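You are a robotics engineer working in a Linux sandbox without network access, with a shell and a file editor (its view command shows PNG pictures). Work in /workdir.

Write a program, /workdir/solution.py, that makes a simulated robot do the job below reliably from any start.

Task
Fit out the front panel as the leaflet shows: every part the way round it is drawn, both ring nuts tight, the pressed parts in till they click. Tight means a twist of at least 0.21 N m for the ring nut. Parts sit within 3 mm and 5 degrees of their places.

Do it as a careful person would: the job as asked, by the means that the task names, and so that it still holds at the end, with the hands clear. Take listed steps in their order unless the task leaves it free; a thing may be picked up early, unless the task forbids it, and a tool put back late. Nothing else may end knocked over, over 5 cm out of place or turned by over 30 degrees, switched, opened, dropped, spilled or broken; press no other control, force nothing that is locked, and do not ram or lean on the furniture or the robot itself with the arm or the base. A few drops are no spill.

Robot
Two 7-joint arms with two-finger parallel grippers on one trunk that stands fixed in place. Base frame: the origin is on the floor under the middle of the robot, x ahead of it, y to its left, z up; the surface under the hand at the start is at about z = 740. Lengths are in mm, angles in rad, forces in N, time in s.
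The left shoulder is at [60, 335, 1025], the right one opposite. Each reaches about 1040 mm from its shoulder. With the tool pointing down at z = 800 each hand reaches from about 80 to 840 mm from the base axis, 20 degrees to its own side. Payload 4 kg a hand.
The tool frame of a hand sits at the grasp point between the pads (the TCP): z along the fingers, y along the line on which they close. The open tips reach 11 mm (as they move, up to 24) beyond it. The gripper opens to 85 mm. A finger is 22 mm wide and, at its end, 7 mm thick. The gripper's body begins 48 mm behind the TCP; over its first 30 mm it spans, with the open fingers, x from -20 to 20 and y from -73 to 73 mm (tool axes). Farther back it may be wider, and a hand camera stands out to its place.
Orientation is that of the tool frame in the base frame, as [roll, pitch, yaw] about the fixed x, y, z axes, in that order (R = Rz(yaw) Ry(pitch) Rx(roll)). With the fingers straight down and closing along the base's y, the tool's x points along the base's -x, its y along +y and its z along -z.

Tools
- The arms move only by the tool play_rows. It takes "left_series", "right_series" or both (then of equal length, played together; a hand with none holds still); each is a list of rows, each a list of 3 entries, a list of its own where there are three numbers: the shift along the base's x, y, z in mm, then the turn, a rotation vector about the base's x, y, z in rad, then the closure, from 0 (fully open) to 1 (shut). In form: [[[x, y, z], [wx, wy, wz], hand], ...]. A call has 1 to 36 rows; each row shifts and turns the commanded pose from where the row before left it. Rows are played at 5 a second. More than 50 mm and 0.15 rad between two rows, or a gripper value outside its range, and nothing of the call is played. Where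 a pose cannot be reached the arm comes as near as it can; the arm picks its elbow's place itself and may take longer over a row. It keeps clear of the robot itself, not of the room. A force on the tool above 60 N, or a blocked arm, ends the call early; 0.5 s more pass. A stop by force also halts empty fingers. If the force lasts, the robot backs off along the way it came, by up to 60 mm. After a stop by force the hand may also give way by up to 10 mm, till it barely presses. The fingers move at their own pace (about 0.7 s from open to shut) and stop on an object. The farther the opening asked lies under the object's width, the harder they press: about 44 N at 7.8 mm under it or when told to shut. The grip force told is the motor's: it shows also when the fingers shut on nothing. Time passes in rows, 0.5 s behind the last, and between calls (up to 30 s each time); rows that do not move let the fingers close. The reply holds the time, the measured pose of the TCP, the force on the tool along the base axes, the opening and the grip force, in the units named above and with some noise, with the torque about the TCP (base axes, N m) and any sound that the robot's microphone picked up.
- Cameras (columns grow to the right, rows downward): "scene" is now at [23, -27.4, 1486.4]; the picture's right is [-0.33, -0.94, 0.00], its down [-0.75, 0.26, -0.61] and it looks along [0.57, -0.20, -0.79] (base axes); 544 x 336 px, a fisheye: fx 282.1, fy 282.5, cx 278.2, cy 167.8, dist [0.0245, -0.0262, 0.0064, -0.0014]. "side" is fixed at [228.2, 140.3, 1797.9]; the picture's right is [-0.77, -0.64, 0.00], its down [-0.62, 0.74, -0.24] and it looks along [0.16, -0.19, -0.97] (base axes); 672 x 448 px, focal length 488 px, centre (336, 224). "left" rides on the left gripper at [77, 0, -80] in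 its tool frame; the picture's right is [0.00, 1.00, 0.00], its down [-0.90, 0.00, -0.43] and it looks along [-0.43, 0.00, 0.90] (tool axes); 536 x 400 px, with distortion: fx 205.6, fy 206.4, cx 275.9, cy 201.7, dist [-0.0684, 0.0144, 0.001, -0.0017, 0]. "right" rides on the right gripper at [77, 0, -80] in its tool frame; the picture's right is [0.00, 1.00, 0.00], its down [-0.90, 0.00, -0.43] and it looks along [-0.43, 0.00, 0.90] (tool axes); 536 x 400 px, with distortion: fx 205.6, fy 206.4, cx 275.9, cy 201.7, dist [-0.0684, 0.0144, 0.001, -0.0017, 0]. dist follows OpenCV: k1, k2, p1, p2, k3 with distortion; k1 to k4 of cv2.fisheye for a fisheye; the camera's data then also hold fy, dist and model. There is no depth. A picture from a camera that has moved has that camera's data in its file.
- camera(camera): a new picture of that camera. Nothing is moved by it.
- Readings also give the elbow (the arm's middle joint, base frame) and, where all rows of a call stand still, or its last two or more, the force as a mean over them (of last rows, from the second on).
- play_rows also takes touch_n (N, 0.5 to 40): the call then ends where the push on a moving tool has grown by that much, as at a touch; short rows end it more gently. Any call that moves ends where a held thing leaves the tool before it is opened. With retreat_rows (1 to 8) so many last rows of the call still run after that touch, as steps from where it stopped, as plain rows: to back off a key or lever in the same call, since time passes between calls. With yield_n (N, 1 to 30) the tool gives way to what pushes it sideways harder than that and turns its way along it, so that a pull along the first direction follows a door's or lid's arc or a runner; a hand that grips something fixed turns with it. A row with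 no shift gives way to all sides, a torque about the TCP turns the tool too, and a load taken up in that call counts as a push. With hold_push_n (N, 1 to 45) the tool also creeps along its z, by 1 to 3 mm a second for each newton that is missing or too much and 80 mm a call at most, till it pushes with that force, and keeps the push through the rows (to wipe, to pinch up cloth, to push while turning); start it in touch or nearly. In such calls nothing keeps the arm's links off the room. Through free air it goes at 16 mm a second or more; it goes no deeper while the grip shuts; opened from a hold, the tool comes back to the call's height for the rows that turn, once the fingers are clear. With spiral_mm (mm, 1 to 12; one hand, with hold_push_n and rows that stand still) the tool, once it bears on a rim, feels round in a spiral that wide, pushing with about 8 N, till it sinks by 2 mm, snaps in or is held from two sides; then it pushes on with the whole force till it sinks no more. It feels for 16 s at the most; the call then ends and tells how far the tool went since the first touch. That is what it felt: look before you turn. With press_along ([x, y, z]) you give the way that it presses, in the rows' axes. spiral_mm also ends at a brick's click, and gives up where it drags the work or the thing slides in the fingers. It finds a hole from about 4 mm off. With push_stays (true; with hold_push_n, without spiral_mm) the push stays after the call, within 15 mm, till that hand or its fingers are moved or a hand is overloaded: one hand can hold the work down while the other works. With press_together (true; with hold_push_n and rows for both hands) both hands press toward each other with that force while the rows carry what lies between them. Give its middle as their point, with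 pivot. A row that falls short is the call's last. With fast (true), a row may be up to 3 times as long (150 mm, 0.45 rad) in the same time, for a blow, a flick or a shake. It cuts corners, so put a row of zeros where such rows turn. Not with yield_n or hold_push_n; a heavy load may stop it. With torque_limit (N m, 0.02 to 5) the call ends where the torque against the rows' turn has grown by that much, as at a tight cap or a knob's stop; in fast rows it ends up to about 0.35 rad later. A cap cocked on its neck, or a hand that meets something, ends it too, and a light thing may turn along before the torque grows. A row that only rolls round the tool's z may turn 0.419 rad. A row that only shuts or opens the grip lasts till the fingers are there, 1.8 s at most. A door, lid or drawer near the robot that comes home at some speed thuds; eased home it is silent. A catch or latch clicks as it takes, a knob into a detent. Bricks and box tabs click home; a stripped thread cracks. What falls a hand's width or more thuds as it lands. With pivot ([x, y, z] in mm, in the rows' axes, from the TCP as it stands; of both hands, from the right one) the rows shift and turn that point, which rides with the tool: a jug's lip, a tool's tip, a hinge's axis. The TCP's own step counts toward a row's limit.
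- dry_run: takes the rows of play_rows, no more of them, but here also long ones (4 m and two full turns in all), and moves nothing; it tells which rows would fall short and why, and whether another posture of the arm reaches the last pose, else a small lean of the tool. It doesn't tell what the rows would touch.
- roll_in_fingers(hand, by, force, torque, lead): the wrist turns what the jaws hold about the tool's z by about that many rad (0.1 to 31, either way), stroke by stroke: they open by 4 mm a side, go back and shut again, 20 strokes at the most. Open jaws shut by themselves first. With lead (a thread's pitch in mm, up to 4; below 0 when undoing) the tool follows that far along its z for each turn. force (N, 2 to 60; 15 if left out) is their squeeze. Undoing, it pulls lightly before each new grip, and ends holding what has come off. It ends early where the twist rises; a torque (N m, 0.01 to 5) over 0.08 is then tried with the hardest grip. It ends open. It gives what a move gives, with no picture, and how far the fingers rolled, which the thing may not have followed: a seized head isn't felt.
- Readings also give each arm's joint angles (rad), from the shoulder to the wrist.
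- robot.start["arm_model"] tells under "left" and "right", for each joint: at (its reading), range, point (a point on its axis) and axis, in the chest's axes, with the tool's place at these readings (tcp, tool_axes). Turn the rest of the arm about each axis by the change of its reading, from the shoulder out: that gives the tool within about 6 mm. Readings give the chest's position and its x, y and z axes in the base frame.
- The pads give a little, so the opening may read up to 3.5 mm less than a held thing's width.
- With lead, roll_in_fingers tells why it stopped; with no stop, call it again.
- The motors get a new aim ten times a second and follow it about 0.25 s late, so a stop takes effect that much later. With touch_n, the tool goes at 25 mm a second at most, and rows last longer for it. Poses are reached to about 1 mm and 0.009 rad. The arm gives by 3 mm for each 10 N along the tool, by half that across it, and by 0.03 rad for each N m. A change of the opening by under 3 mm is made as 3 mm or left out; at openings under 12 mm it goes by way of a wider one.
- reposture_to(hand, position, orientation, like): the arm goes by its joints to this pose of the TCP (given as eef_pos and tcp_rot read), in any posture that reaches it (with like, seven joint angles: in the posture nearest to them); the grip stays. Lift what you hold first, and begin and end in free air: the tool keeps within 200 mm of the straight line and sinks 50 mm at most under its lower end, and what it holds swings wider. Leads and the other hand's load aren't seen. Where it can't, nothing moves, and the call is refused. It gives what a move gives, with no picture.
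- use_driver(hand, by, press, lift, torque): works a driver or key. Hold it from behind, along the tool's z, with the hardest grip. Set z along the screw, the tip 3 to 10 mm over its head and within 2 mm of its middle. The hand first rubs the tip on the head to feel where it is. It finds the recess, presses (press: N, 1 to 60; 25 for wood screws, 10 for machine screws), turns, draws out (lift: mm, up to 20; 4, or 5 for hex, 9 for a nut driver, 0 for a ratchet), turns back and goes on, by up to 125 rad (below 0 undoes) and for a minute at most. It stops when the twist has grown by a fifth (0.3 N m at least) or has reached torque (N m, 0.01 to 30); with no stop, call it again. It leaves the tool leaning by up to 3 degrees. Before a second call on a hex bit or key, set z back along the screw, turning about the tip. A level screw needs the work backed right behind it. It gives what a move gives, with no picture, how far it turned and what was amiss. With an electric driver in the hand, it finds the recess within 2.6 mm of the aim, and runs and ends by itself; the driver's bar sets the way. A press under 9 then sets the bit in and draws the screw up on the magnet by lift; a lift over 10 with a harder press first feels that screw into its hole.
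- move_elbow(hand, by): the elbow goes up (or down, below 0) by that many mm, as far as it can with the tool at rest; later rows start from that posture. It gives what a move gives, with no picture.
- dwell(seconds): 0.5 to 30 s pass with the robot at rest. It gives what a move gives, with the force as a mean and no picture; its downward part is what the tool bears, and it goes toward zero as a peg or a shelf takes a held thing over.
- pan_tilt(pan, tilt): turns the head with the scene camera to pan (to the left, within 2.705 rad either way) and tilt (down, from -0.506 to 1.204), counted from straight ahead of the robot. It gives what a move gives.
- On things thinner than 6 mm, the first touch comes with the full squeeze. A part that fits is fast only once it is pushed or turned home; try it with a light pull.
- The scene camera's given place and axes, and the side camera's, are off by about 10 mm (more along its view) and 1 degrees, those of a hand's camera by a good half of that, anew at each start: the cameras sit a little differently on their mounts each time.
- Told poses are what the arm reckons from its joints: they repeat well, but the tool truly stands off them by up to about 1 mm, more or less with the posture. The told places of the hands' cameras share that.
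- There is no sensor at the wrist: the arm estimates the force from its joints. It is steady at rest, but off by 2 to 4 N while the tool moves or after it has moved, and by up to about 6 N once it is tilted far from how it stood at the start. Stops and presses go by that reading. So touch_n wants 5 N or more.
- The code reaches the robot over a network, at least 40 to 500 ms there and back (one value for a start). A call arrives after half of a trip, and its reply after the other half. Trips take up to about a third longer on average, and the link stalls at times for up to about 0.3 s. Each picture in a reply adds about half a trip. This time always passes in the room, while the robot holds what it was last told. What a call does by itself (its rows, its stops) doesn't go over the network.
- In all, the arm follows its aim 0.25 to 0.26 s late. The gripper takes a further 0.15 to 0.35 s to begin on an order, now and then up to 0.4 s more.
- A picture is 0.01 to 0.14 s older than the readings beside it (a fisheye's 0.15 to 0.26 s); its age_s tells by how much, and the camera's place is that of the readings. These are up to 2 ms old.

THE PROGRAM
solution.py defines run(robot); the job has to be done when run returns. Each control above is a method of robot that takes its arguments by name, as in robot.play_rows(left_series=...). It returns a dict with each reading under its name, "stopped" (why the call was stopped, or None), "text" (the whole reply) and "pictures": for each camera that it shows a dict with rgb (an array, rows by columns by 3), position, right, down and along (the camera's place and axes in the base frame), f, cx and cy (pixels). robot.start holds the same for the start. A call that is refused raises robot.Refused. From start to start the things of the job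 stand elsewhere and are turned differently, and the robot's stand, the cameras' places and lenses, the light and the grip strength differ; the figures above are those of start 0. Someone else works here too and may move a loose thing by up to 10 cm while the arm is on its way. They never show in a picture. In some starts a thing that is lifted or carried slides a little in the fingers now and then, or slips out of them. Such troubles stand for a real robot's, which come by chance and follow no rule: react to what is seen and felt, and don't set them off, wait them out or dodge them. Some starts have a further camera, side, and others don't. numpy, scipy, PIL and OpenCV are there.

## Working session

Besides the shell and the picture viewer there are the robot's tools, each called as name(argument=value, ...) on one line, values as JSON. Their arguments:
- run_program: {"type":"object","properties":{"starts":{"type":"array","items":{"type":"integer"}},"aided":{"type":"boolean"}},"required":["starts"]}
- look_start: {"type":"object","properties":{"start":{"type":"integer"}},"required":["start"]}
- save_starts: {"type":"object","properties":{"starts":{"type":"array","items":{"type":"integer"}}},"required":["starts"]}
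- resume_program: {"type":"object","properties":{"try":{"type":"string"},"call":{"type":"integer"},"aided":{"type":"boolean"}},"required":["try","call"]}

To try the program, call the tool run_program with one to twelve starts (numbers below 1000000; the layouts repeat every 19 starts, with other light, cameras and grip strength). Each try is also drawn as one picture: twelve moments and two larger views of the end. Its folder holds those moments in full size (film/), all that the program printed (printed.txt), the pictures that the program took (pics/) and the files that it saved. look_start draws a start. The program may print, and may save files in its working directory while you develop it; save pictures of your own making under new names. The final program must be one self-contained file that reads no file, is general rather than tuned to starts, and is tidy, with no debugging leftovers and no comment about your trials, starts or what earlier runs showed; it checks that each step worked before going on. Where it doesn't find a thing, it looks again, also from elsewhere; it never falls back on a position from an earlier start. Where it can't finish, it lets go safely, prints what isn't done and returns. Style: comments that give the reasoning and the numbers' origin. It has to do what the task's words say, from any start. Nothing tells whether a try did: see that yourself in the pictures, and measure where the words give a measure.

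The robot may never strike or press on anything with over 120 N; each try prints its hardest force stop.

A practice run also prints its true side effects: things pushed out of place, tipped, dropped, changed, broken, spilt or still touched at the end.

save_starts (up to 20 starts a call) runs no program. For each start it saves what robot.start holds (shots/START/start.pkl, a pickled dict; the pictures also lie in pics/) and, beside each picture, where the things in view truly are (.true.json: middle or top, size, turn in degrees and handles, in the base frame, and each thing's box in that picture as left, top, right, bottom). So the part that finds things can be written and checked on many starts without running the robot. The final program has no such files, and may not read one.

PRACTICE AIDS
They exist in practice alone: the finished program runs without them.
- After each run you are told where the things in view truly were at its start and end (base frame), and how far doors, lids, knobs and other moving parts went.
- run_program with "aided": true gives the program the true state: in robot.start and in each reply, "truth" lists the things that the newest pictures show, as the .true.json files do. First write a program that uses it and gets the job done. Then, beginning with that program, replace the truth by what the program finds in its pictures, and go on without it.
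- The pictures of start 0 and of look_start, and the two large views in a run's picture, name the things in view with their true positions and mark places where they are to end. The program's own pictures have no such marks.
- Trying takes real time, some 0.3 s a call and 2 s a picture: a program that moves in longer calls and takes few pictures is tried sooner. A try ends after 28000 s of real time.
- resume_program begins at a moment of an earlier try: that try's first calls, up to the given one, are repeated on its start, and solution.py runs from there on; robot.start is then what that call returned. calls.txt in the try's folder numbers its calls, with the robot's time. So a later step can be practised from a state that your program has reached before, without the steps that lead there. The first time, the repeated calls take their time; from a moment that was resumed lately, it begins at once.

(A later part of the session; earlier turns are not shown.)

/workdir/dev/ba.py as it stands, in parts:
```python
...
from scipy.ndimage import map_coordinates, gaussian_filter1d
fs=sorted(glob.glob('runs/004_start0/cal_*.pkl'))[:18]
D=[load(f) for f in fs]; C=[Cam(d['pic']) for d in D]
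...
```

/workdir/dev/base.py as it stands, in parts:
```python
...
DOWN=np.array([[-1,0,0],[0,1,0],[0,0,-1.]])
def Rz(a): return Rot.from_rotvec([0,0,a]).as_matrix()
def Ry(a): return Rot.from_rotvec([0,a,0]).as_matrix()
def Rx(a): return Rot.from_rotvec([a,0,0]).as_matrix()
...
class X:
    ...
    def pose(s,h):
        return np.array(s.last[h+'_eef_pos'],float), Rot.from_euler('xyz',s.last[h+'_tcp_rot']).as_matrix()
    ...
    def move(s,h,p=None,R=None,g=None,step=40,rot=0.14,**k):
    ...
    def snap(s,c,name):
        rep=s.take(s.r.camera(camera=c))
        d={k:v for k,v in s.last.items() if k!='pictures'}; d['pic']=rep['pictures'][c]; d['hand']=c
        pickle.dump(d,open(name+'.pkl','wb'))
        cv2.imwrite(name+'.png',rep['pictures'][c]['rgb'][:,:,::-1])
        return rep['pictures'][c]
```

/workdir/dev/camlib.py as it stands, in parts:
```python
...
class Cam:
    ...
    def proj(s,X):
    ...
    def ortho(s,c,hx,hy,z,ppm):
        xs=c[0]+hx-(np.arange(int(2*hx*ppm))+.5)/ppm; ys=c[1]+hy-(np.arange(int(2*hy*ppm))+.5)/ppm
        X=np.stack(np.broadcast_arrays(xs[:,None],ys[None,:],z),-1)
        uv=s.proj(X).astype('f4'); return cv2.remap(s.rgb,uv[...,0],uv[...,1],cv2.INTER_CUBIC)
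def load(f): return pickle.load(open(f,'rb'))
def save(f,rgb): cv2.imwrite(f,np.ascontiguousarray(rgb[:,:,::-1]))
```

```bash
cd /workdir; cat > dev/kin.py <<'E'
import numpy as np
from scipy.spatial.transform import Rotation as Rot
def rotv(w):
    a=np.linalg.norm(w)
    if a<1e-12: return np.eye(3)
    x,y,z=np.asarray(w)/a; K=np.array([[0,-z,y],[z,0,-x],[-y,x,0]])
    return np.eye(3)+np.sin(a)*K+(1-np.cos(a))*K@K
class Kin:
    def __init__(s,start,h):
        m=start['arm_model'][h]; A=np.array(start['chest axes']).T; o=np.array(start['chest position'])
        s.at=np.array(m['at']); s.lo,s.hi=np.array(m['range']).T
        s.pt=np.array(m['point'])@A.T+o; s.ax=np.array(m['axis'])@A.T; s.ax/=np.linalg.norm(s.ax,axis=1)[:,None]
        s.tcp=A@m['tcp']+o; s.R=Rot.from_matrix(A@np.array(m['tool_axes']).T).as_matrix()
    def fk(s,q):
        R=np.eye(3); t=np.zeros(3); P=[];A=[]
        for i in range(7):
            P.append(R@s.pt[i]+t); A.append(R@s.ax[i])
            Q=rotv(s.ax[i]*(q[i]-s.at[i])); t=t+R@(s.pt[i]-Q@s.pt[i]); R=R@Q
        return R@s.tcp+t,R@s.R,np.array(P),np.array(A)
    def step(s,q,p,R,W=np.ones(7),n=3,lam=1e-2):
        for _ in range(n):
            t,Q,P,A=s.fk(q)
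            J=np.vstack([np.cross(A,t-P).T/1000,A.T])*W
            e=np.r_[(p-t)/1000,Rot.from_matrix(R@Q.T).as_rotvec()]
            q=q+W*(J.T@np.linalg.solve(J@J.T+lam**2*np.eye(6),e))
        return q
E
cat > dev/log.py <<'E'
import pickle as _pk, time as _time
class Logged:
    def __init__(s,robot):
        s._r=robot; s.start=robot.start; s.Refused=robot.Refused; s._f=open('log.pkl','wb'); s._n=0
        _pk.dump(('start',{},robot.start),s._f); s._f.flush()
    def __getattr__(s,name):
        def call(**k):
            try: rep=getattr(s._r,name)(**k)
            except s._r.Refused as e:
                print('REFUSED',name,e); raise
            s._n+=1
            _pk.dump((name,k,rep),s._f); s._f.flush()
            return rep
        return call
E
cat >> dev/camlib.py <<'E'
def readlog(run):
    f=open(run+'/log.pkl','rb'); out=[]
    while True:
        try: out.append(pickle.load(f))
        except EOFError: return out
E
cat dev/base.py dev/log.py > solution.py; cat >> solution.py <<'E'
def run(robot):
    robot=Logged(robot)
    x=X(robot)
    P=np.array([498,-60,0.])
    x.move('right',[400,-400,1100])
    def shoot(h,c,yaw,tilt,clear,name):
        # camera-down tilt; part sits between the camera and the fingers
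        R=Rz(yaw)@Ry(tilt).T.T@DOWN
        R=Rz(yaw)@Ry(-tilt)@DOWN
        p=np.array(c,float)+Rz(yaw)@[35,0,0]; p[2]=c[2]+clear
        hi=p+[0,0,80]
        x.move(h,np.r_[x.pose(h)[0][:2],max(hi[2],x.pose(h)[0][2])])
        x.move(h,hi,R); x.move(h,p,R); x.snap(h,name)
        print(name,np.round(x.pose(h)[0]-p,1),x.last[h+'_joint angles'],x.last[h+'_elbow'])
    h='left'
    for nm,c,clear in [('cap',[351,38,763],55),('meter',[345,145,768],55),('glamp',[435,311,746],55),('switch',[514,215,762],60),('louvre',[560,99,765],60),('knob',[457,47,763],72)]:
        for k,(yaw,tilt) in enumerate([(0,0.),(0,.5),(-.9,.5),(.9,.5)]):
            shoot(h,c,yaw,tilt,clear-(10 if tilt==0 else 0),f'{nm}_{k}')
    x.move(h,[430,100,950],DOWN)
    h='right'
    # look at the left gripper
    for k,yaw in enumerate((0,1.57,3.0)):
        x.move('left',[430,0,950],Rz(yaw)@DOWN,g=[0,.8,.8][k])
        x.move(h,[430,-170,1080],Rx(.55)@Rz(1.57)@DOWN); x.snap(h,f'hand_{k}')
        print(x.last[h+'_joint angles'],x.last[h+'_elbow'])
    x.move(h,[430,-250,1000],DOWN)
    x.move('left',[400,300,1000],Rz(1.5)@DOWN,g=0)
    k=0
    for yaw in (0,1.2,2.4):
        for (dx,dy,z) in [(0,0,900),(-50,0,850)]:
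            x.move(h,P+[dx,dy,z],Rz(yaw)@DOWN); x.snap(h,'rcal_%02d'%k); k+=1; print(x.last['right_joint angles'],x.last[h+'_elbow'])
    x.move(h,P+[0,0,900],Rz(1.2)@DOWN)
    for nm,c,clear in [('ylamp',[547,-160,761],70),('white',[583,-205,759],55),('blue',[568,-294,759],55),('dknob',[553,-411,748],60),('nut',[503,-345,760],50),('black',[420,-222,759],50)]:
        for k,(yaw,tilt) in enumerate([(0,0.),(0,.5),(.9,.5)]):
            shoot(h,c,yaw,tilt,clear-(10 if tilt==0 else 0),f'{nm}_{k}')
    x.move(h,[430,-300,1000],DOWN)
    for k,(pan,tilt) in enumerate([(0,1.0),(-.8,.8),(.8,.8)]):
        robot.pan_tilt(pan=pan,tilt=tilt); x.snap('scene',f'scene_{k}')
    print(robot.move_elbow(hand='right',by=100)['text'])
    rep=robot.reposture_to(hand='right',position=[430,-300,1000],orientation=[3.1416,0,3.1416],like=[0,.3,0,1.5,0,1.3,0]); print(rep['text'])
    rep=robot.dry_run(right_series=[[[0,0,0],[0,0,.14],0]]*36); print(rep['text'],rep.keys())
E
```

```text
(no output)
```

run_program(starts=[0], aided=true)

```text
start 0: the program ran to its end; ended at 309 s after 204 calls; force stops 0; side effects: none; picture: runs/005_start0/film.png
truly, at the start (base frame, mm): black insulating ring middle [420.0, -222.0, 759.0], turned 2.0 degrees; red insulating ring middle [416.0, -282.0, 759.0], turned 170.0 degrees; vent louvre middle [574.0, 99.0, 765.0], turned -73.0 degrees; current meter middle [345.0, 145.0, 768.0], turned 104.0 degrees; rocker switch middle [514.0, 215.0, 762.0], turned -132.0 degrees; green lamp middle [435.0, 311.0, 746.0], turned -137.0 degrees; yellow lamp middle [547.0, -160.0, 761.0], turned -4.0 degrees; dust cap middle [351.0, 38.0, 763.0], turned -108.0 degrees; dust cap middle [385.0, 274.0, 748.0], turned 86.0 degrees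; white scale ring middle [583.0, -205.0, 759.0], turned -90.0 degrees; blue scale ring middle [568.0, -294.0, 759.0], turned 149.0 degrees; pointer knob middle [553.0, -411.0, 748.0], turned -43.0 degrees; pointer knob middle [457.0, 47.0, 763.0], turned -61.0 degrees; ring nut middle [423.0, -345.0, 760.0], turned -90.0 degrees; ring nut middle [503.0, -345.0, 760.0], turned -90.0 degrees; panel plate middle [498.0, -60.0, 783.0], turned -90.0 degrees
truly, at the end (base frame, mm): black insulating ring middle [420.0, -222.0, 759.0], turned 2.0 degrees; red insulating ring middle [416.0, -282.0, 759.0], turned 170.0 degrees; vent louvre middle [574.0, 99.0, 765.0], turned -73.0 degrees; current meter middle [345.0, 145.0, 768.0], turned 104.0 degrees; rocker switch middle [514.0, 215.0, 762.0], turned -132.0 degrees; green lamp middle [435.0, 311.0, 746.0], turned -137.0 degrees; yellow lamp middle [547.0, -160.0, 761.0], turned -4.0 degrees; dust cap middle [351.0, 38.0, 763.0], turned -108.0 degrees; dust cap middle [385.0, 274.0, 748.0], turned 86.0 degrees; white scale ring middle [583.0, -205.0, 759.0], turned -90.0 degrees; blue scale ring middle [568.0, -294.0, 759.0], turned 149.0 degrees; pointer knob middle [553.0, -411.0, 748.0], turned -43.0 degrees; pointer knob middle [457.0, 47.0, 763.0], turned -61.0 degrees; ring nut middle [423.0, -345.0, 760.0], turned -90.0 degrees; ring nut middle [503.0, -345.0, 760.0], turned -90.0 degrees; panel plate middle [498.0, -60.0, 783.0], turned -90.0 degrees
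36, 0.649, -0.531, 2.224, 2.155, 0.325, 1.115] [285.2, -442.0, 1362.0]
nut_2 [0.3 0.7 1. ] [-0.257, 0.63, 0.023, 2.053, 2.025, -0.531, 2.183] [299.1, -398.1, 1364.9]
black_0 [ 0.2 -0.2  0.3] [0.852, 0.754, 0.892, 1.984, 2.313, -0.817, 0.522] [257.9, -116.0, 1328.0]
black_1 [ 0.4  0.2 -0.2] [0.258, 0.539, -0.208, 2.421, 2.297, 0.412, 0.459] [269.0, -279.9, 1385.9]
black_2 [-0.2 -0.  -0.4] [-0.136, 0.562, -0.258, 2.354, 1.169, -0.255, 2.784] [280.2, -366.0, 1381.8]
t: 304.3
left_eef_pos: [399.4, 300.7, 999.5]
left_tcp_rot: [-3.136, -0.005, -1.637]
left_ft_force: [-1.0, 1.7, -0.8]
left_wrist_torque: [-0.21, -0.38, 0.19]
left_grip_width: 85.3
left_grasp_force: 0.0
left_joint angles: [-0.25, 0.15, -0.374, 1.869, 0.056, 1.129, 1.492]
left_elbow: [117.0, 350.0, 1441.1]
right_eef_pos: [429.7, -299.8, 999.2]
right_tcp_rot: [-3.14, -0.004, -3.141]
right_ft_force: [-0.8, 0.8, -0.6]
right_wrist_torque: [-0.04, -0.22, -0.18]
right_grip_width: 85.3
right_grasp_force: 0.0
right_joint angles: [-0.374, 0.25, -0.564, 1.773, 0.145, 1.164, 2.908]
right_elbow: [150.9, -373.0, 1433.0]
right hand out of reach, approached as far as the arm can: row 1
chest position: [0.0, 0.2, 1024.9]
chest axes: [[1.0, 0.0, 0.0], [0.0, 1.0, 0.0], [0.0, 0.0, 1.0]]
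head pan, tilt: [0.799, 0.799]
hardest press of base, trunk or arm so far: 64 N
stops so far: 3
t: 308.3
left_eef_pos: [399.4, 300.7, 999.5]
left_tcp_rot: [-3.136, -0.005, -1.637]
left_ft_force: [-1.1, 1.5, -1.3]
left_wrist_torque: [-0.22, -0.4, 0.17]
left_grip_width: 85.3
left_grasp_force: 0.1
left_joint angles: [-0.25, 0.15, -0.374, 1.869, 0.056, 1.129, 1.492]
left_elbow: [117.0, 350.0, 1441.1]
right_eef_pos: [430.3, -299.7, 999.4]
right_tcp_rot: [3.141, -0.007, 3.14]
right_ft_force: [0.5, 0.7, 1.2]
right_wrist_torque: [-0.11, 0.08, -0.21]
right_grip_width: 85.3
right_grasp_force: 0.1
right_joint angles: [-0.82, 0.831, -1.702, 1.756, 0.817, 1.546, 2.164]
right_elbow: [260.0, -562.1, 1313.0]
chest position: [0.0, 0.2, 1024.9]
chest axes: [[1.0, 0.0, 0.0], [0.0, 1.0, 0.0], [0.0, 0.0, 1.0]]
head pan, tilt: [0.799, 0.799]
hardest press of base, trunk or arm so far: 64 N
stops so far: 3
right hand would fall short: row 10, 11, 12, 13, 14, 15, 16, 17, 18, 19, 20, 21, 22, 23, 24, 25, 26, 27, 28, 29, 30, 31, 32, 33, 34, 35, 36 (row 10: joint 6, 7 at its end (1 is at the shoulder); short by 1.0 mm and 0.105 rad; another posture of the arm reaches the last pose) dict_keys(['stopped', 'text', 'right hand would fall short', 'truth', 'pictures'])
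```

```bash
cd /workdir; cut -c1-200 runs/005_start0/printed.txt | head -60; python3 - <<'E'
import cv2,numpy as np
r='runs/005_start0/'
ims=[cv2.imread(r+f'hand_{i}.png') for i in range(3)]+[cv2.resize(cv2.imread(r+f'scene_{i}.png'),(536,400)) for i in range(3)]
ims=[np.clip(255*(i/255.)**.7,0,255).astype('u1') for i in ims]
cv2.imwrite('v/a.png',np.vstack([np.hstack(ims[:3]),np.hstack(ims[3:])]))
E
```

```text
cap_0 [ 0.1 -0.4  0.6] [0.314, 0.728, -0.628, 1.843, 0.595, 0.768, 1.876] [325.0, 251.2, 1342.1]
cap_1 [-0.4  0.   0.1] [1.066, 0.56, 0.059, 2.196, 1.304, 0.403, 0.897] [173.0, 136.8, 1380.9]
cap_2 [ 0.7  0.9 -0.2] [1.058, 0.541, 0.429, 2.335, 0.99, -0.356, 2.269] [173.0, 141.9, 1384.0]
cap_3 [ -0.1 -18.2  65.2] [1.831, 0.644, 1.087, 2.082, 2.943, -0.525, -1.031] [1.9, 79.0, 1358.0]
meter_0 [ 0.6  0.8 -0.3] [0.979, 0.576, 0.637, 2.098, 2.574, -0.644, 0.047] [195.2, 141.1, 1376.1]
meter_1 [0.  0.3 0.8] [1.279, 0.506, 0.607, 2.487, 2.686, 0.154, -0.325] [126.1, 133.2, 1390.8]
meter_2 [-0.7 -0.6 -0.5] [-0.311, 0.737, -1.056, 2.496, 2.154, 0.504, 1.485] [322.9, 423.0, 1340.0]
meter_3 [ -0.8 -11.   47.5] [1.808, 0.649, 1.253, 2.299, 2.8, -0.44, -0.923] [9.0, 76.0, 1357.0]
glamp_0 [-0.4  1.1 -0.8] [0.396, 0.661, 0.508, 1.977, 2.618, -0.635, 0.452] [302.9, 235.0, 1355.0]
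glamp_1 [ 0.   0.1 -1. ] [-0.185, 0.585, -0.337, 2.445, 2.615, 0.424, 0.483] [286.0, 378.2, 1377.1]
glamp_2 [-0.8 -0.2 -0.2] [-0.735, 0.721, -0.695, 2.281, 2.684, -0.042, 1.585] [258.8, 518.9, 1344.0]
glamp_3 [0.  0.5 0.2] [0.503, 0.595, 0.223, 2.272, 1.281, 0.361, 0.681] [269.9, 220.9, 1372.9]
switch_0 [ 0.1 -0.6  0.8] [-0.15, 0.827, -0.644, 1.609, 0.597, 0.906, 2.426] [363.1, 382.1, 1312.9]
switch_1 [-0.6  0.5  0.6] [0.719, 0.614, 0.546, 2.149, 1.34, -0.15, 1.436] [249.0, 173.0, 1367.0]
switch_2 [ 0.1  0.6 -0.8] [-0.623, 0.949, -1.098, 2.032, 1.335, 0.456, 2.759] [330.0, 534.8, 1273.9]
switch_3 [ 0.6  0.7 -1.1] [0.382, 0.679, -0.147, 1.883, 0.953, 0.742, 0.974] [305.9, 236.9, 1352.8]
louvre_0 [ 0.1  0.  -0.2] [0.096, 0.969, -0.641, 1.269, 0.583, 1.091, 2.351] [404.0, 303.9, 1266.1]
louvre_1 [-0.5 -0.6  0.7] [0.4, 0.696, -0.204, 1.827, 1.162, 0.408, 1.574] [309.9, 231.1, 1347.9]
louvre_2 [-1.   0.6 -0.8] [-0.227, 0.908, -0.895, 1.805, 1.14, 0.419, 2.747] [377.9, 412.0, 1288.1]
louvre_3 [ 0.3 -0.6 -0.2] [0.464, 0.846, -0.3, 1.501, 0.883, 1.03, 1.018] [343.0, 194.0, 1304.9]
knob_0 [-0.1 -0.2 -0.7] [0.169, 0.864, -0.73, 1.536, 0.648, 1.002, 2.058] [374.1, 284.0, 1301.1]
knob_1 [-0.8 -0.7 -0.3] [0.541, 0.63, -0.349, 1.979, 1.295, 0.576, 1.213] [274.1, 207.9, 1366.0]
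knob_2 [ 0.2  0.5 -0.4] [0.14, 0.648, -0.56, 2.044, 1.264, 0.159, 2.297] [309.9, 300.8, 1361.7]
knob_3 [ 0.4 -0.6 -0.2] [0.766, 0.744, -0.134, 1.655, 0.717, 0.995, 0.895] [269.1, 136.9, 1335.1]
[-0.347, 1.464, -2.651, 1.707, 1.19, 2.053, 3.065] [447.0, -488.9, 1073.1]
[-0.347, 1.461, -2.648, 1.709, 1.19, 2.049, 3.06] [447.1, -488.8, 1074.0]
[-0.351, 1.466, -2.651, 1.717, 1.192, 2.042, 3.06] [447.0, -490.1, 1071.9]
[-0.075, 1.152, -1.532, 1.457, 1.15, 1.581, 1.768] [439.9, -370.0, 1201.0]
[-0.079, 1.192, -1.492, 1.669, 1.197, 1.463, 1.581] [447.0, -372.0, 1185.9]
[-0.068, 1.25, -1.665, 1.456, 1.257, 1.693, 2.918] [455.1, -369.0, 1163.8]
[-0.073, 1.297, -1.63, 1.677, 1.3, 1.607, 2.726] [461.0, -372.1, 1145.0]
[0.005, 1.552, -1.997, 1.614, 1.531, 1.998, 3.063] [480.9, -341.9, 1038.9]
[0.023, 1.585, -2.047, 1.616, 1.564, 2.049, 3.056] [481.0, -335.1, 1025.1]
ylamp_0 [-0.2  0.2  0. ] [-0.26, 1.374, -1.573, 1.405, 1.375, 1.602, 1.993] [454.2, -446.9, 1114.0]
ylamp_1 [ 0.2 -0.3  1. ] [-0.33, 1.272, -1.485, 1.934, 1.826, 1.41, 1.491] [435.1, -469.9, 1154.1]
ylamp_2 [ 0.4 -0.  -0.1] [-0.541, 1.464, -1.674, 1.888, 1.667, 1.187, 2.644] [412.1, -556.0, 1076.0]
white_0 [-0.1 -0.9  0.7] [-0.319, 1.363, -1.484, 1.319, 1.347, 1.539, 2.157] [446.1, -468.9, 1117.0]
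white_1 [0.  0.3 1. ] [-0.433, 1.272, -1.412, 1.883, 1.843, 1.281, 1.604] [419.0, -507.1, 1154.9]
white_2 [-0.8  0.5  0.4] [-0.625, 1.452, -1.595, 1.803, 1.607, 1.089, 2.82] [391.0, -584.0, 1081.1]
blue_0 [ 0.  -0.1  0. ] [-0.508, 1.3, -1.412, 1.431, 1.279, 1.463, 2.267] [408.0, -535.9, 1143.1]
blue_1 [ 0.3  1.6 -0.5] [-0.665, 1.216, -1.374, 1.995, 1.841, 1.136, 1.698] [362.1, -580.8, 1177.1]
stopped stopped in row 2 (right hand): the arm was blocked; the commanded pose is now the measured one
blue_2 [ 0.8 15.6 26.3] [-0.803, 1.386, -1.614, 1.831, 1.457, 1.077, 2.998] [338.1, -634.9, 1107.8]
dknob_0 [-0.5 -0.3  0.9] [-0.744, 1.265, -1.358, 1.484, 1.243, 1.395, 2.463] [347.0, -608.1, 1157.0]
stopped stopped in row 4 (right hand): the arm was blocked; the commanded pose is now the measured one
dknob_1 [1.1 1.8 3.7] [-0.939, 1.105, -1.243, 2.025, 1.796, 0.86, 1.906] [273.0, -637.0, 1219.2]
stopped stopped in row 2 (right hand): the arm was blocked; the commanded pose is now the measured one
dknob_2 [-0.2  0.7 -0.3] [-0.433, 0.728, -0.075, 1.82, 2.323, -0.606, 1.969] [311.9, -452.0, 1338.9]
nut_0 [-0.1  0.5 -0.1] [0.342, 0.763, 0.595, 1.735, 2.581, -0.822, 0.515] [337.9, -237.0, 1327.1]
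nut_1 [ 0.3  0.3 -0.1] [-0.436, 0.649, -0.531, 2.224, 2.155, 0.325, 1.115] [285.2, -442.0, 1362.0]
nut_2 [0.3 0.7 1. ] [-0.257, 0.63, 0.023, 2.053, 2.025, -0.531, 2.183] [299.1, -398.1, 1364.9]
black_0 [ 0.2 -0.2  0.3] [0.852, 0.754, 0.892, 1.984, 2.313, -0.817, 0.522] [257.9, -116.0, 1328.0]
black_1 [ 0.4  0.2 -0.2] [0.258, 0.539, -0.208, 2.421, 2.297, 0.412, 0.459] [269.0, -279.9, 1385.9]
black_2 [-0.2 -0.  -0.4] [-0.136, 0.562, -0.258, 2.354, 1.169, -0.255, 2.784] [280.2, -366.0, 1381.8]
t: 304.3
left_eef_pos: [399.4, 300.7, 999.5]
left_tcp_rot: [-3.136, -0.005, -1.637]
left_ft_force: [-1.0, 1.7, -0.8]
left_wrist_torque: [-0.21, -0.38, 0.19]
left_grip_width: 85.3
```

View /workdir/v/a.png

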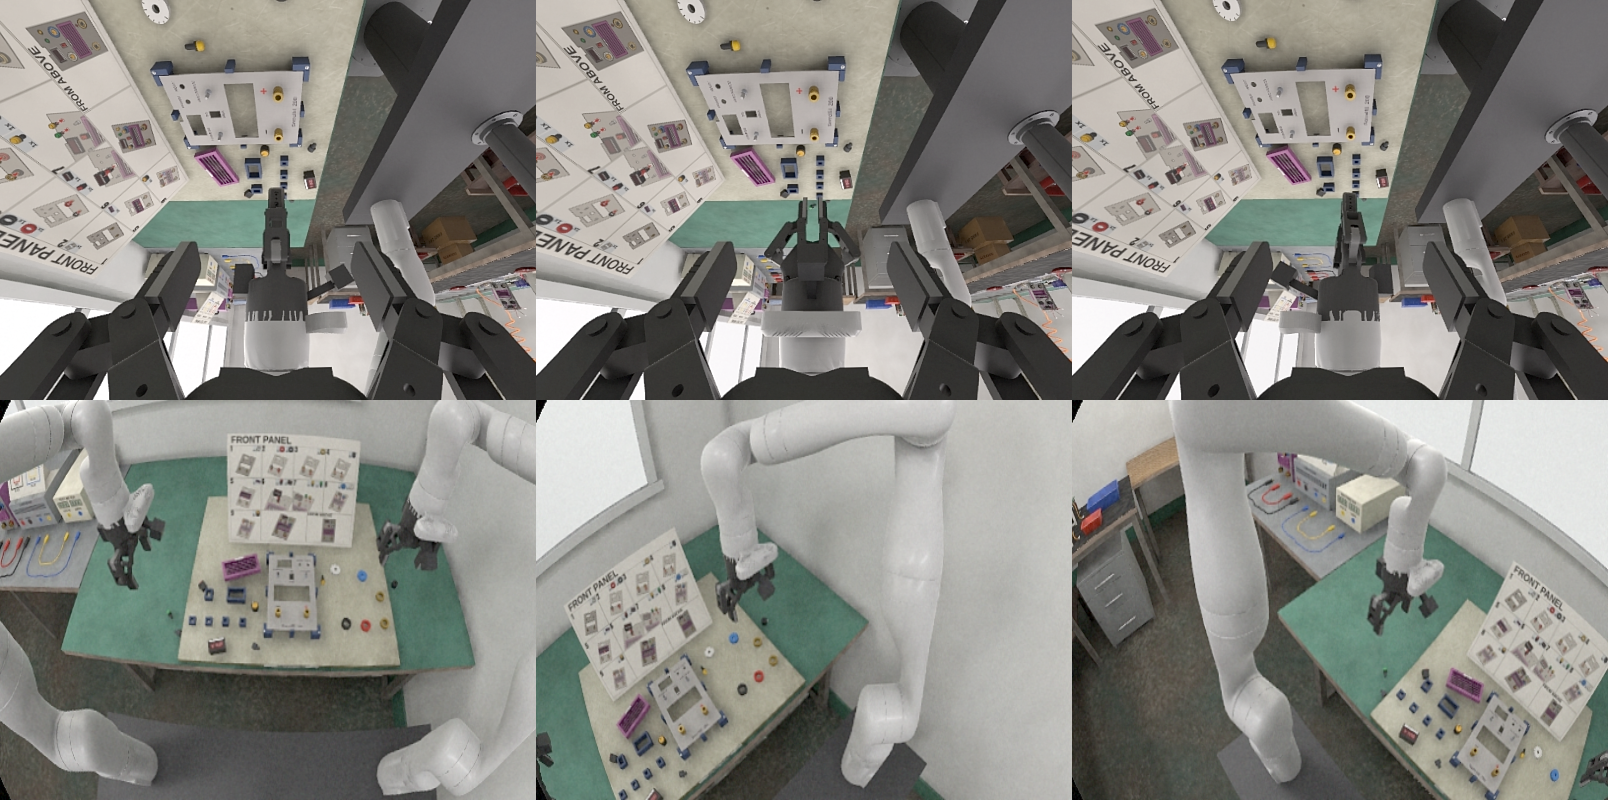

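```bash
cd /workdir; cat > dev/t2.py <<'E'
import sys; sys.path.insert(0,'dev')
from camlib import *
corr={'left':np.array([-6.0,7.35,0.72,-0.0118,-0.0051,0.0139]),'right':np.zeros(6)}
r='runs/005_start0/'
def sheet(items,out):
    rows=[]
    for nm,c,half,n in items:
        row=[]
        for k in range(4):
            if k>=n: row.append(np.zeros((400,400,3),'u1')); continue
            d=load(r+f'{nm}_{k}.pkl'); cam=Cam(d['pic'],corr[d['hand']])
            # virtual pinhole looking at the part
            z=np.array(c)-cam.t; dist=np.linalg.norm(z); z/=dist
            x=np.cross(z,[0,0,1.]); x/=np.linalg.norm(x); y=np.cross(z,x)
            g=np.linspace(-half,half,400)
            X=np.array(c)+g[None,:,None]*x+g[:,None,None]*y
            uv=cam.proj(X).astype('f4'); im=cv2.remap(cam.rgb,uv[...,0],uv[...,1],cv2.INTER_CUBIC)
            row.append(np.clip(255*(im/255.)**.7,0,255).astype('u1'))
        rows.append(np.hstack(row))
    save(out,np.vstack(rows))
sheet([('cap',[351,38,763],20,4),('glamp',[435,311,746],22,4),('switch',[514,215,762],25,4)],'v/a.png')
sheet([('meter',[345,145,768],35,4),('louvre',[574,99,765],70,4),('knob',[457,47,763],20,4)],'v/b.png')
sheet([('ylamp',[547,-160,761],30,3),('white',[583,-205,759],30,3),('dknob',[553,-411,748],30,3),('nut',[503,-345,760],30,3)],'v/c.png')
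E
python3 dev/t2.py
```

```text
(no output)
```

View /workdir/v/a.png

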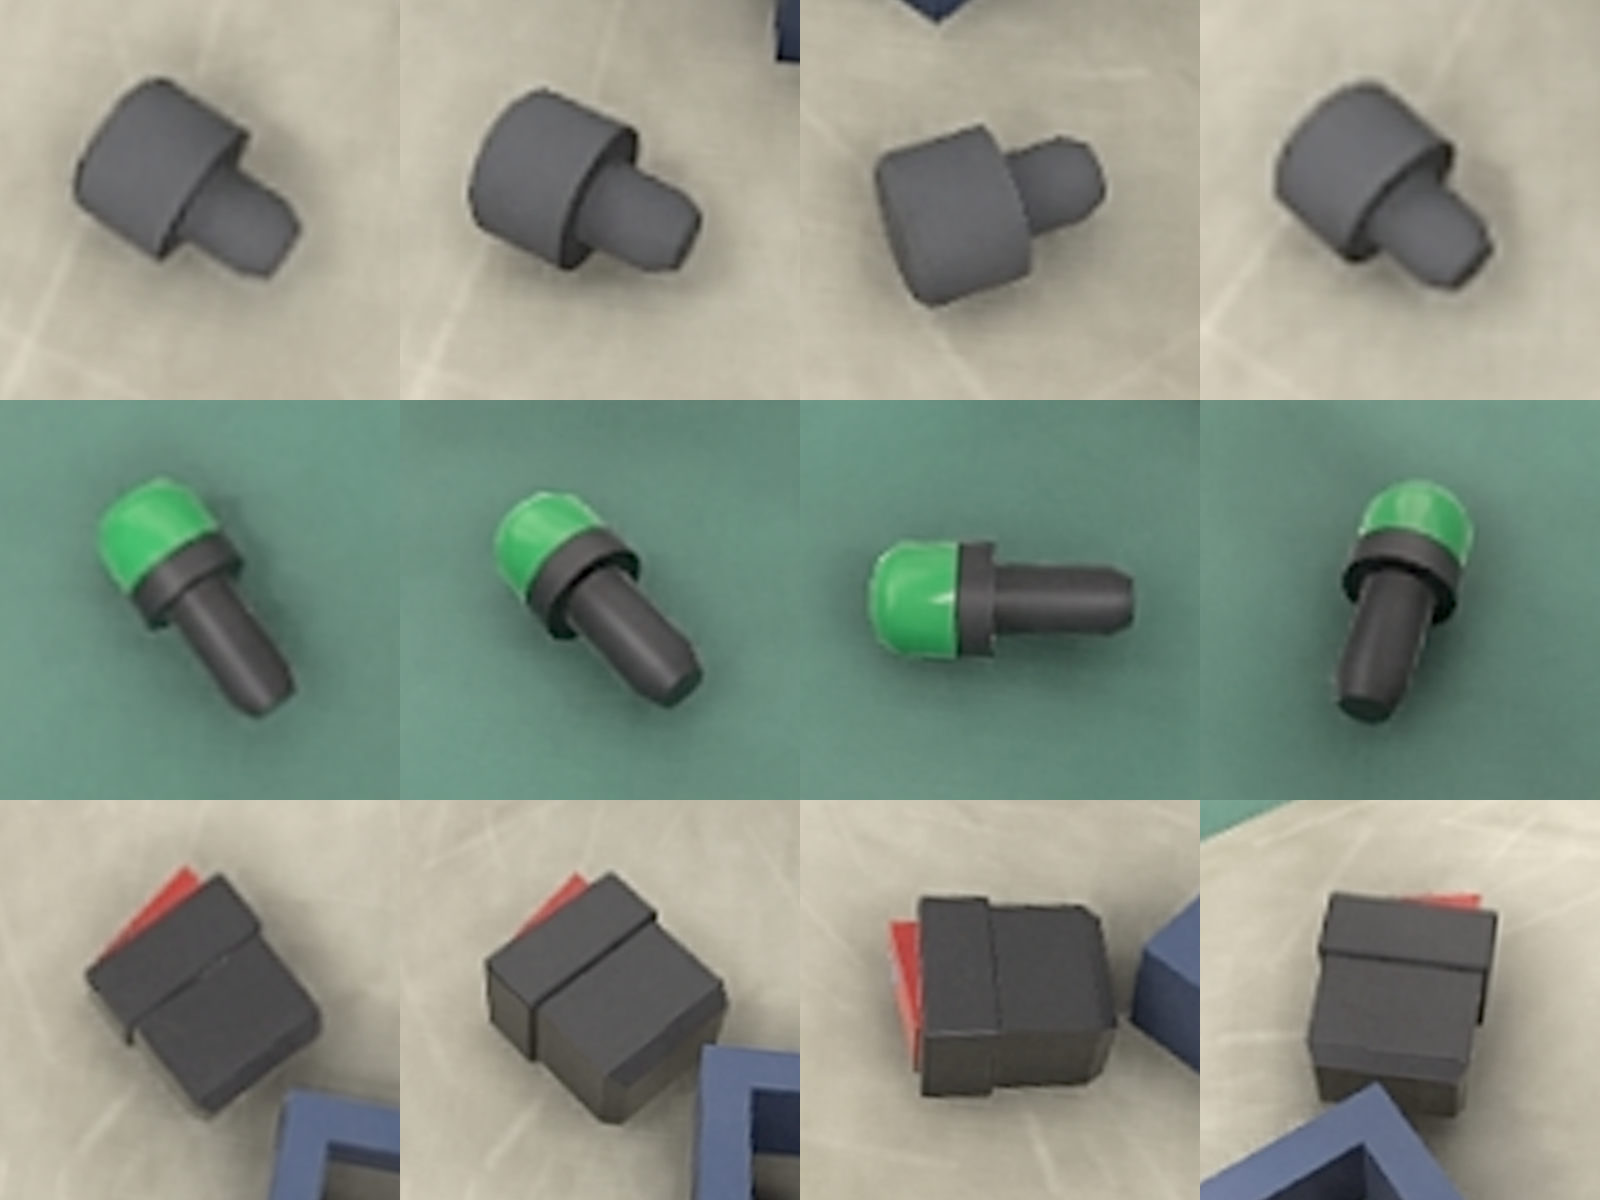

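View /workdir/v/b.png

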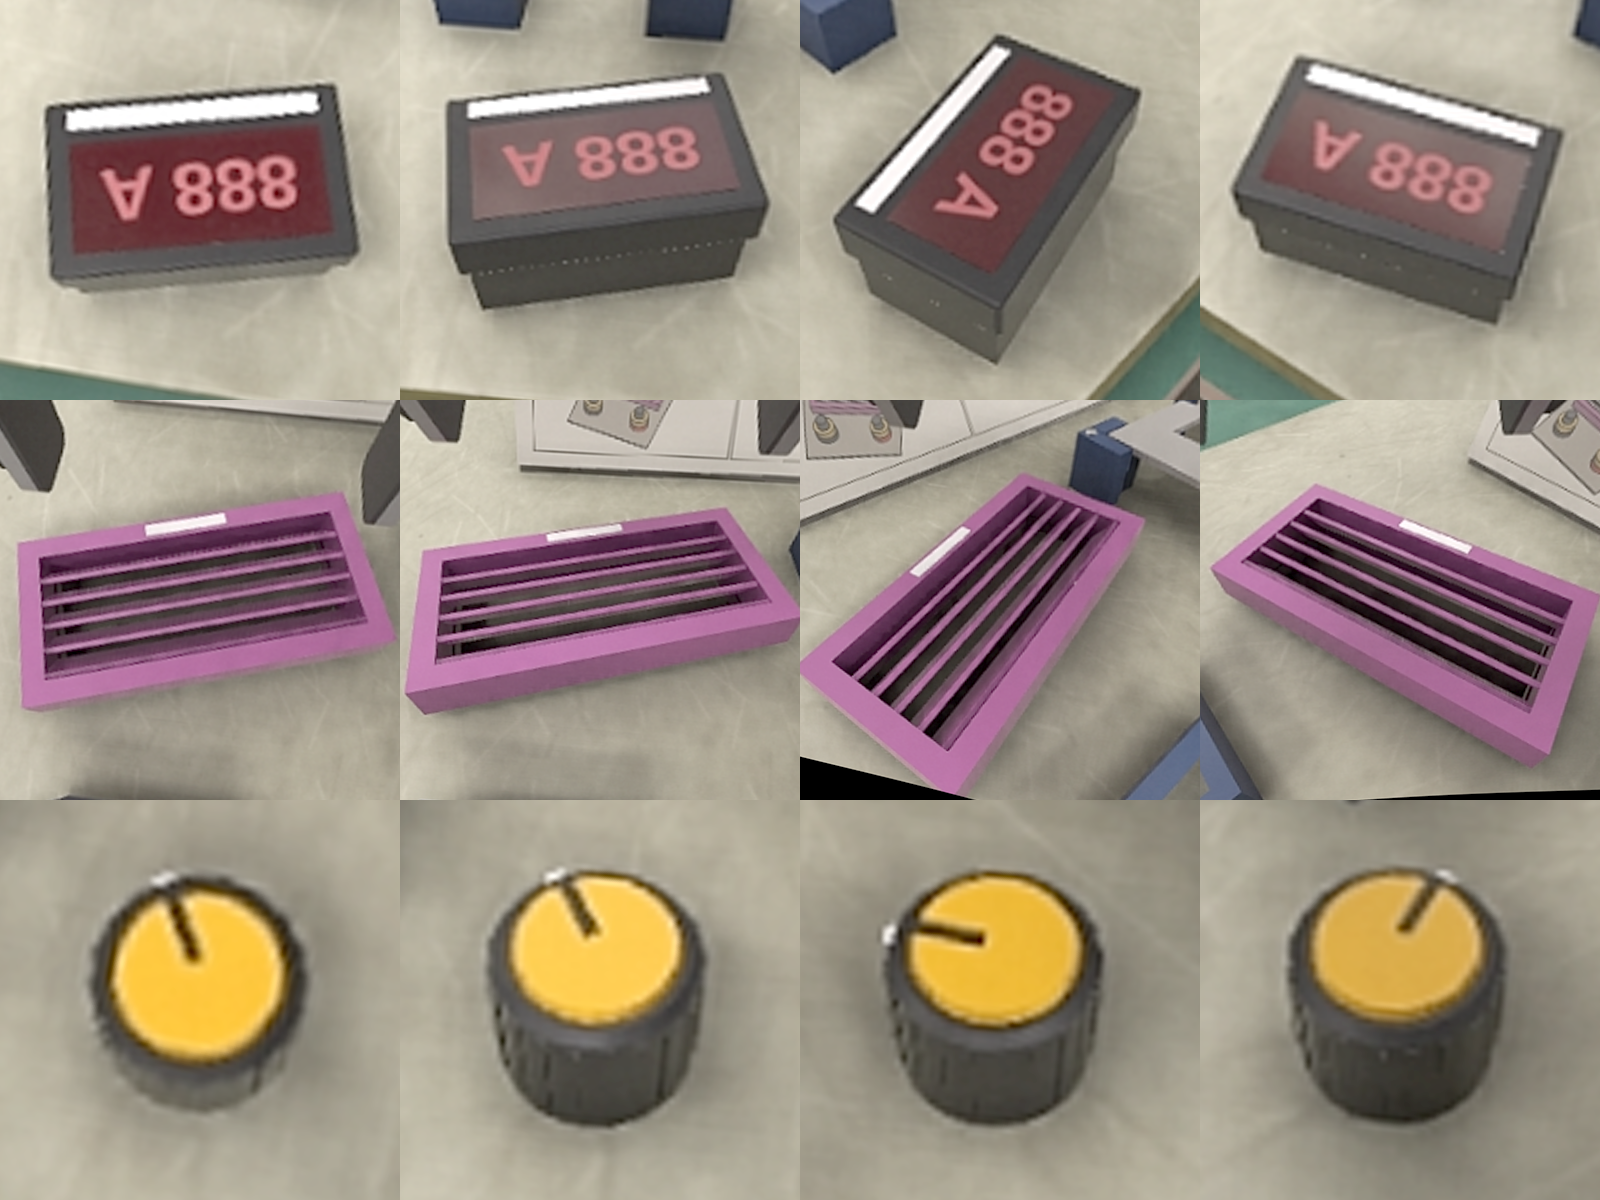

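View /workdir/v/c.png

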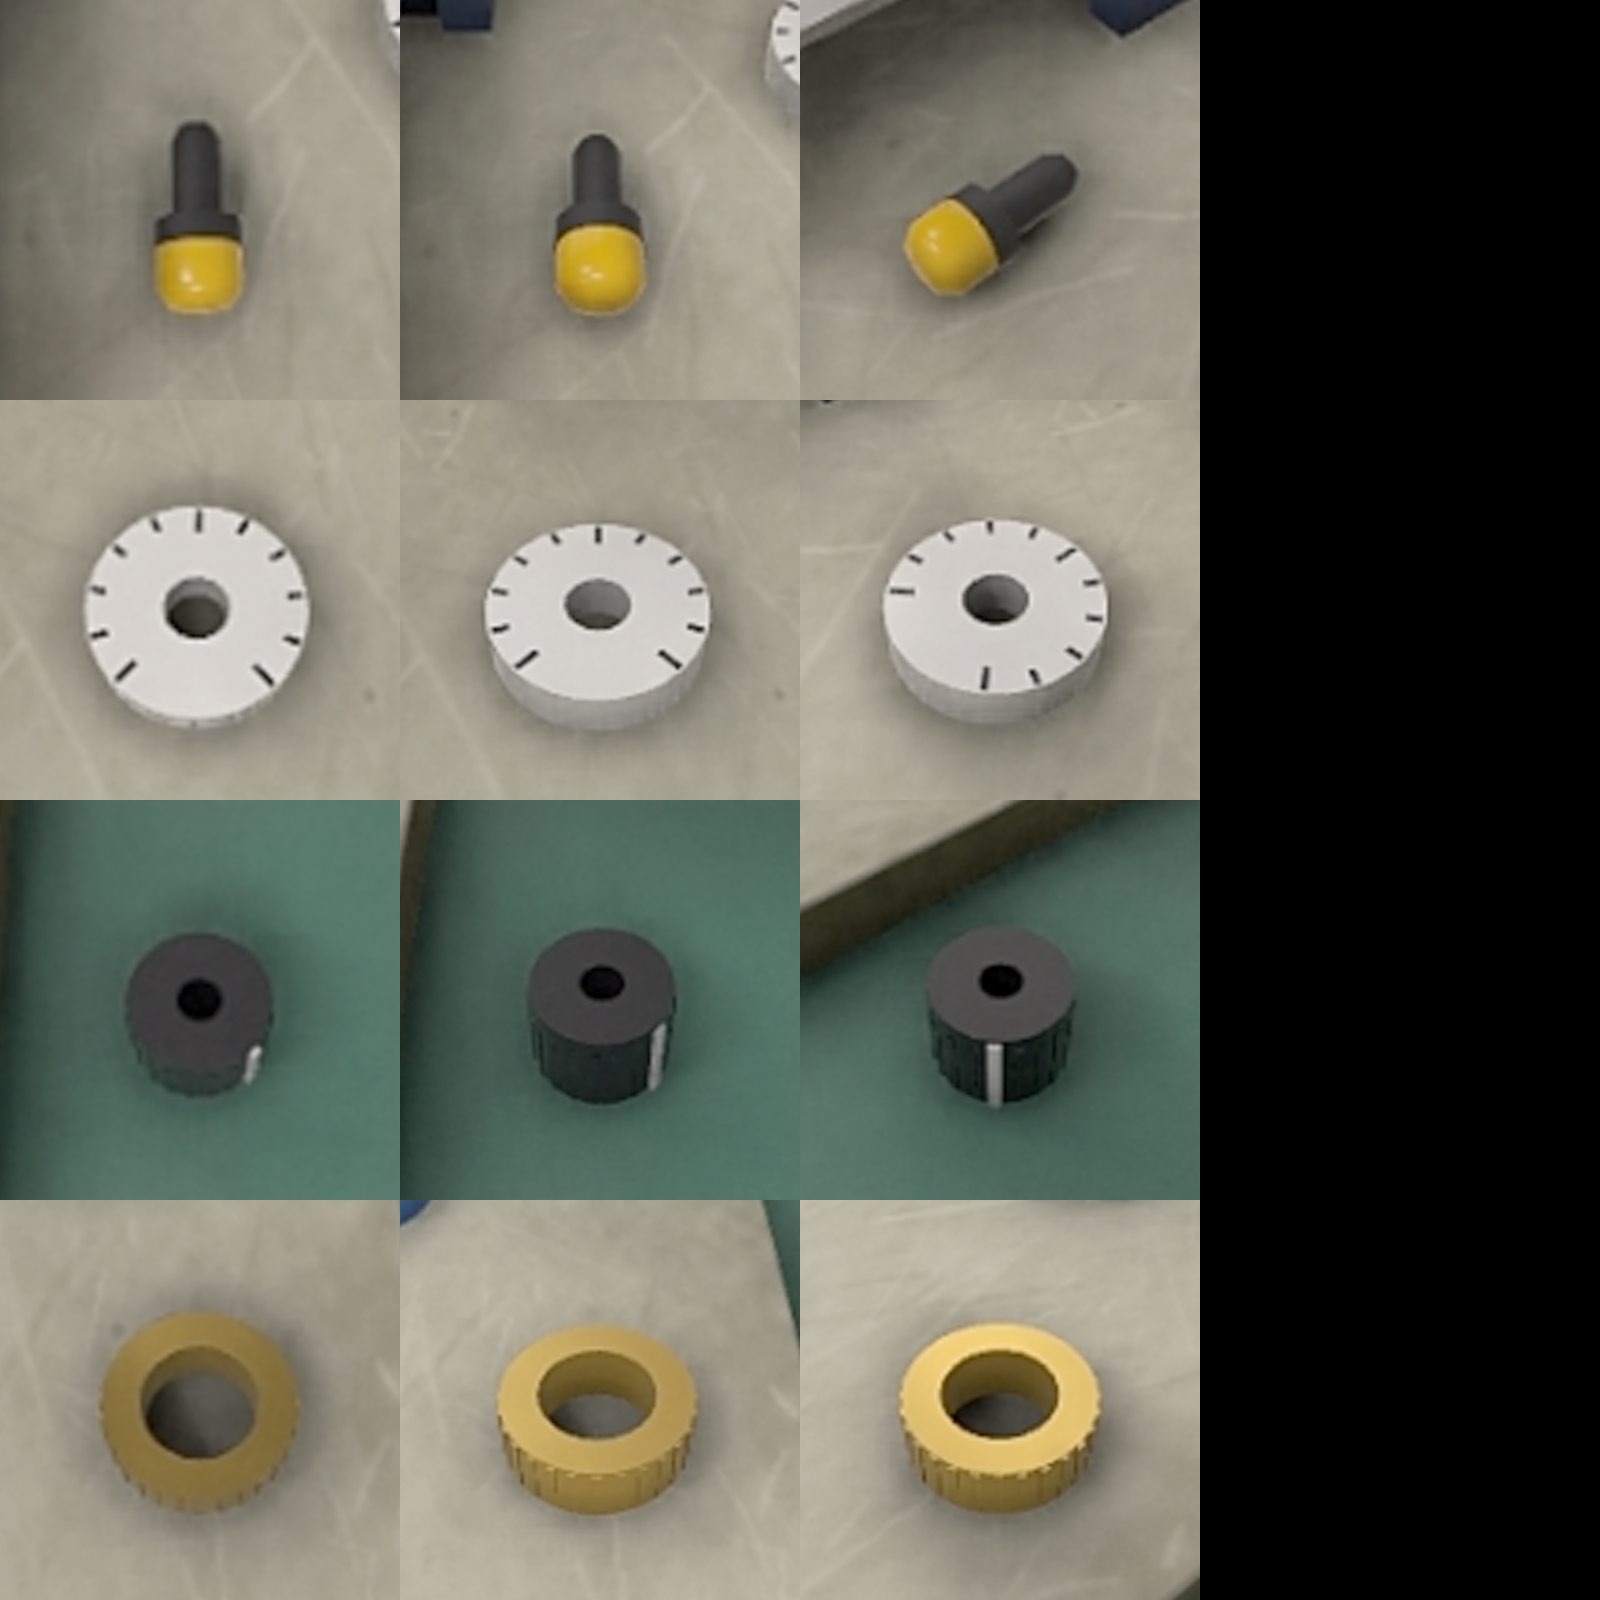

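```bash
cd /workdir; cat > dev/t3.py <<'E'
import sys; sys.path.insert(0,'dev')
from camlib import *
corr=np.array([-6.0,7.35,0.72,-0.0118,-0.0051,0.0139])
P=np.array([498,-60.])
def grid(im,c,hx,hy,ppm,step=10):
    im=im.copy()
    for x in range(int(np.ceil((c[0]-hx)/step))*step,int(c[0]+hx),step):
        r=int((c[0]+hx-x)*ppm); im[r,::4]=(255,0,0); cv2.putText(im,str(x),(2,r-2),0,.4,(255,255,0))
    for y in range(int(np.ceil((c[1]-hy)/step))*step,int(c[1]+hy),step):
        r=int((c[1]+hy-y)*ppm); im[::4,r]=(255,0,0); cv2.putText(im,str(y),(r+1,12),0,.4,(255,255,0))
    return im
def show(f,c,hx,hy,z,ppm,step=10):
    d=load(f); cam=Cam(d['pic'],corr); print(f,np.round(cam.t-[*P,0]))
    im=cam.ortho(P+c,hx,hy,z,ppm); im=np.clip(255*(im/255.)**.7,0,255).astype('u1')
    return grid(im,c,hx,hy,ppm,step)
if __name__=='__main__':
    r='runs/004_start0/'
    save('v/a.png',np.hstack([show(r+'cal_18.pkl',[-45,160],65,65,774,6),show(r+'cal_19.pkl',[-45,240],65,65,774,6)]))
    save('v/b.png',np.hstack([show(r+'cal_02.pkl',[-90,0],40,90,783,4.4),show(r+'cal_14.pkl',[85,0],40,90,783,4.4)]))
    d=load('shots/0/start.pkl'); cam=Cam(d['pictures']['left'],corr)
    a=grid(cam.ortho(P+[50,150],330,330,755,1.2),[50,150],330,330,1.2,50)
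    cam=Cam(d['pictures']['right'])
    b=grid(cam.ortho(P+[50,-350],330,330,755,1.2),[50,-350],330,330,1.2,50)
    save('v/c.png',np.hstack([a,b]))
E
python3 dev/t3.py
```

```text
runs/004_start0/cal_18.pkl [-71. 133. 934.]Traceback (most recent call last):
  File "/workdir/dev/t3.py", line 18, in <module>
    save('v/a.png',np.hstack([show(r+'cal_18.pkl',[-45,160],65,65,774,6),show(r+'cal_19.pkl',[-45,240],65,65,774,6)]))
                              ~~~~^^^^^^^^^^^^^^^^^^^^^^^^^^^^^^^^^^^^^^
  File "/workdir/dev/t3.py", line 15, in show
    return grid(im,c,hx,hy,ppm,step)
  File "/workdir/dev/t3.py", line 8, in grid
    r=int((c[0]+hx-x)*ppm); im[r,::4]=(255,0,0); cv2.putText(im,str(x),(2,r-2),0,.4,(255,255,0))
                            ~~^^^^^^^
IndexError: index 780 is out of bounds for axis 0 with size 780
```

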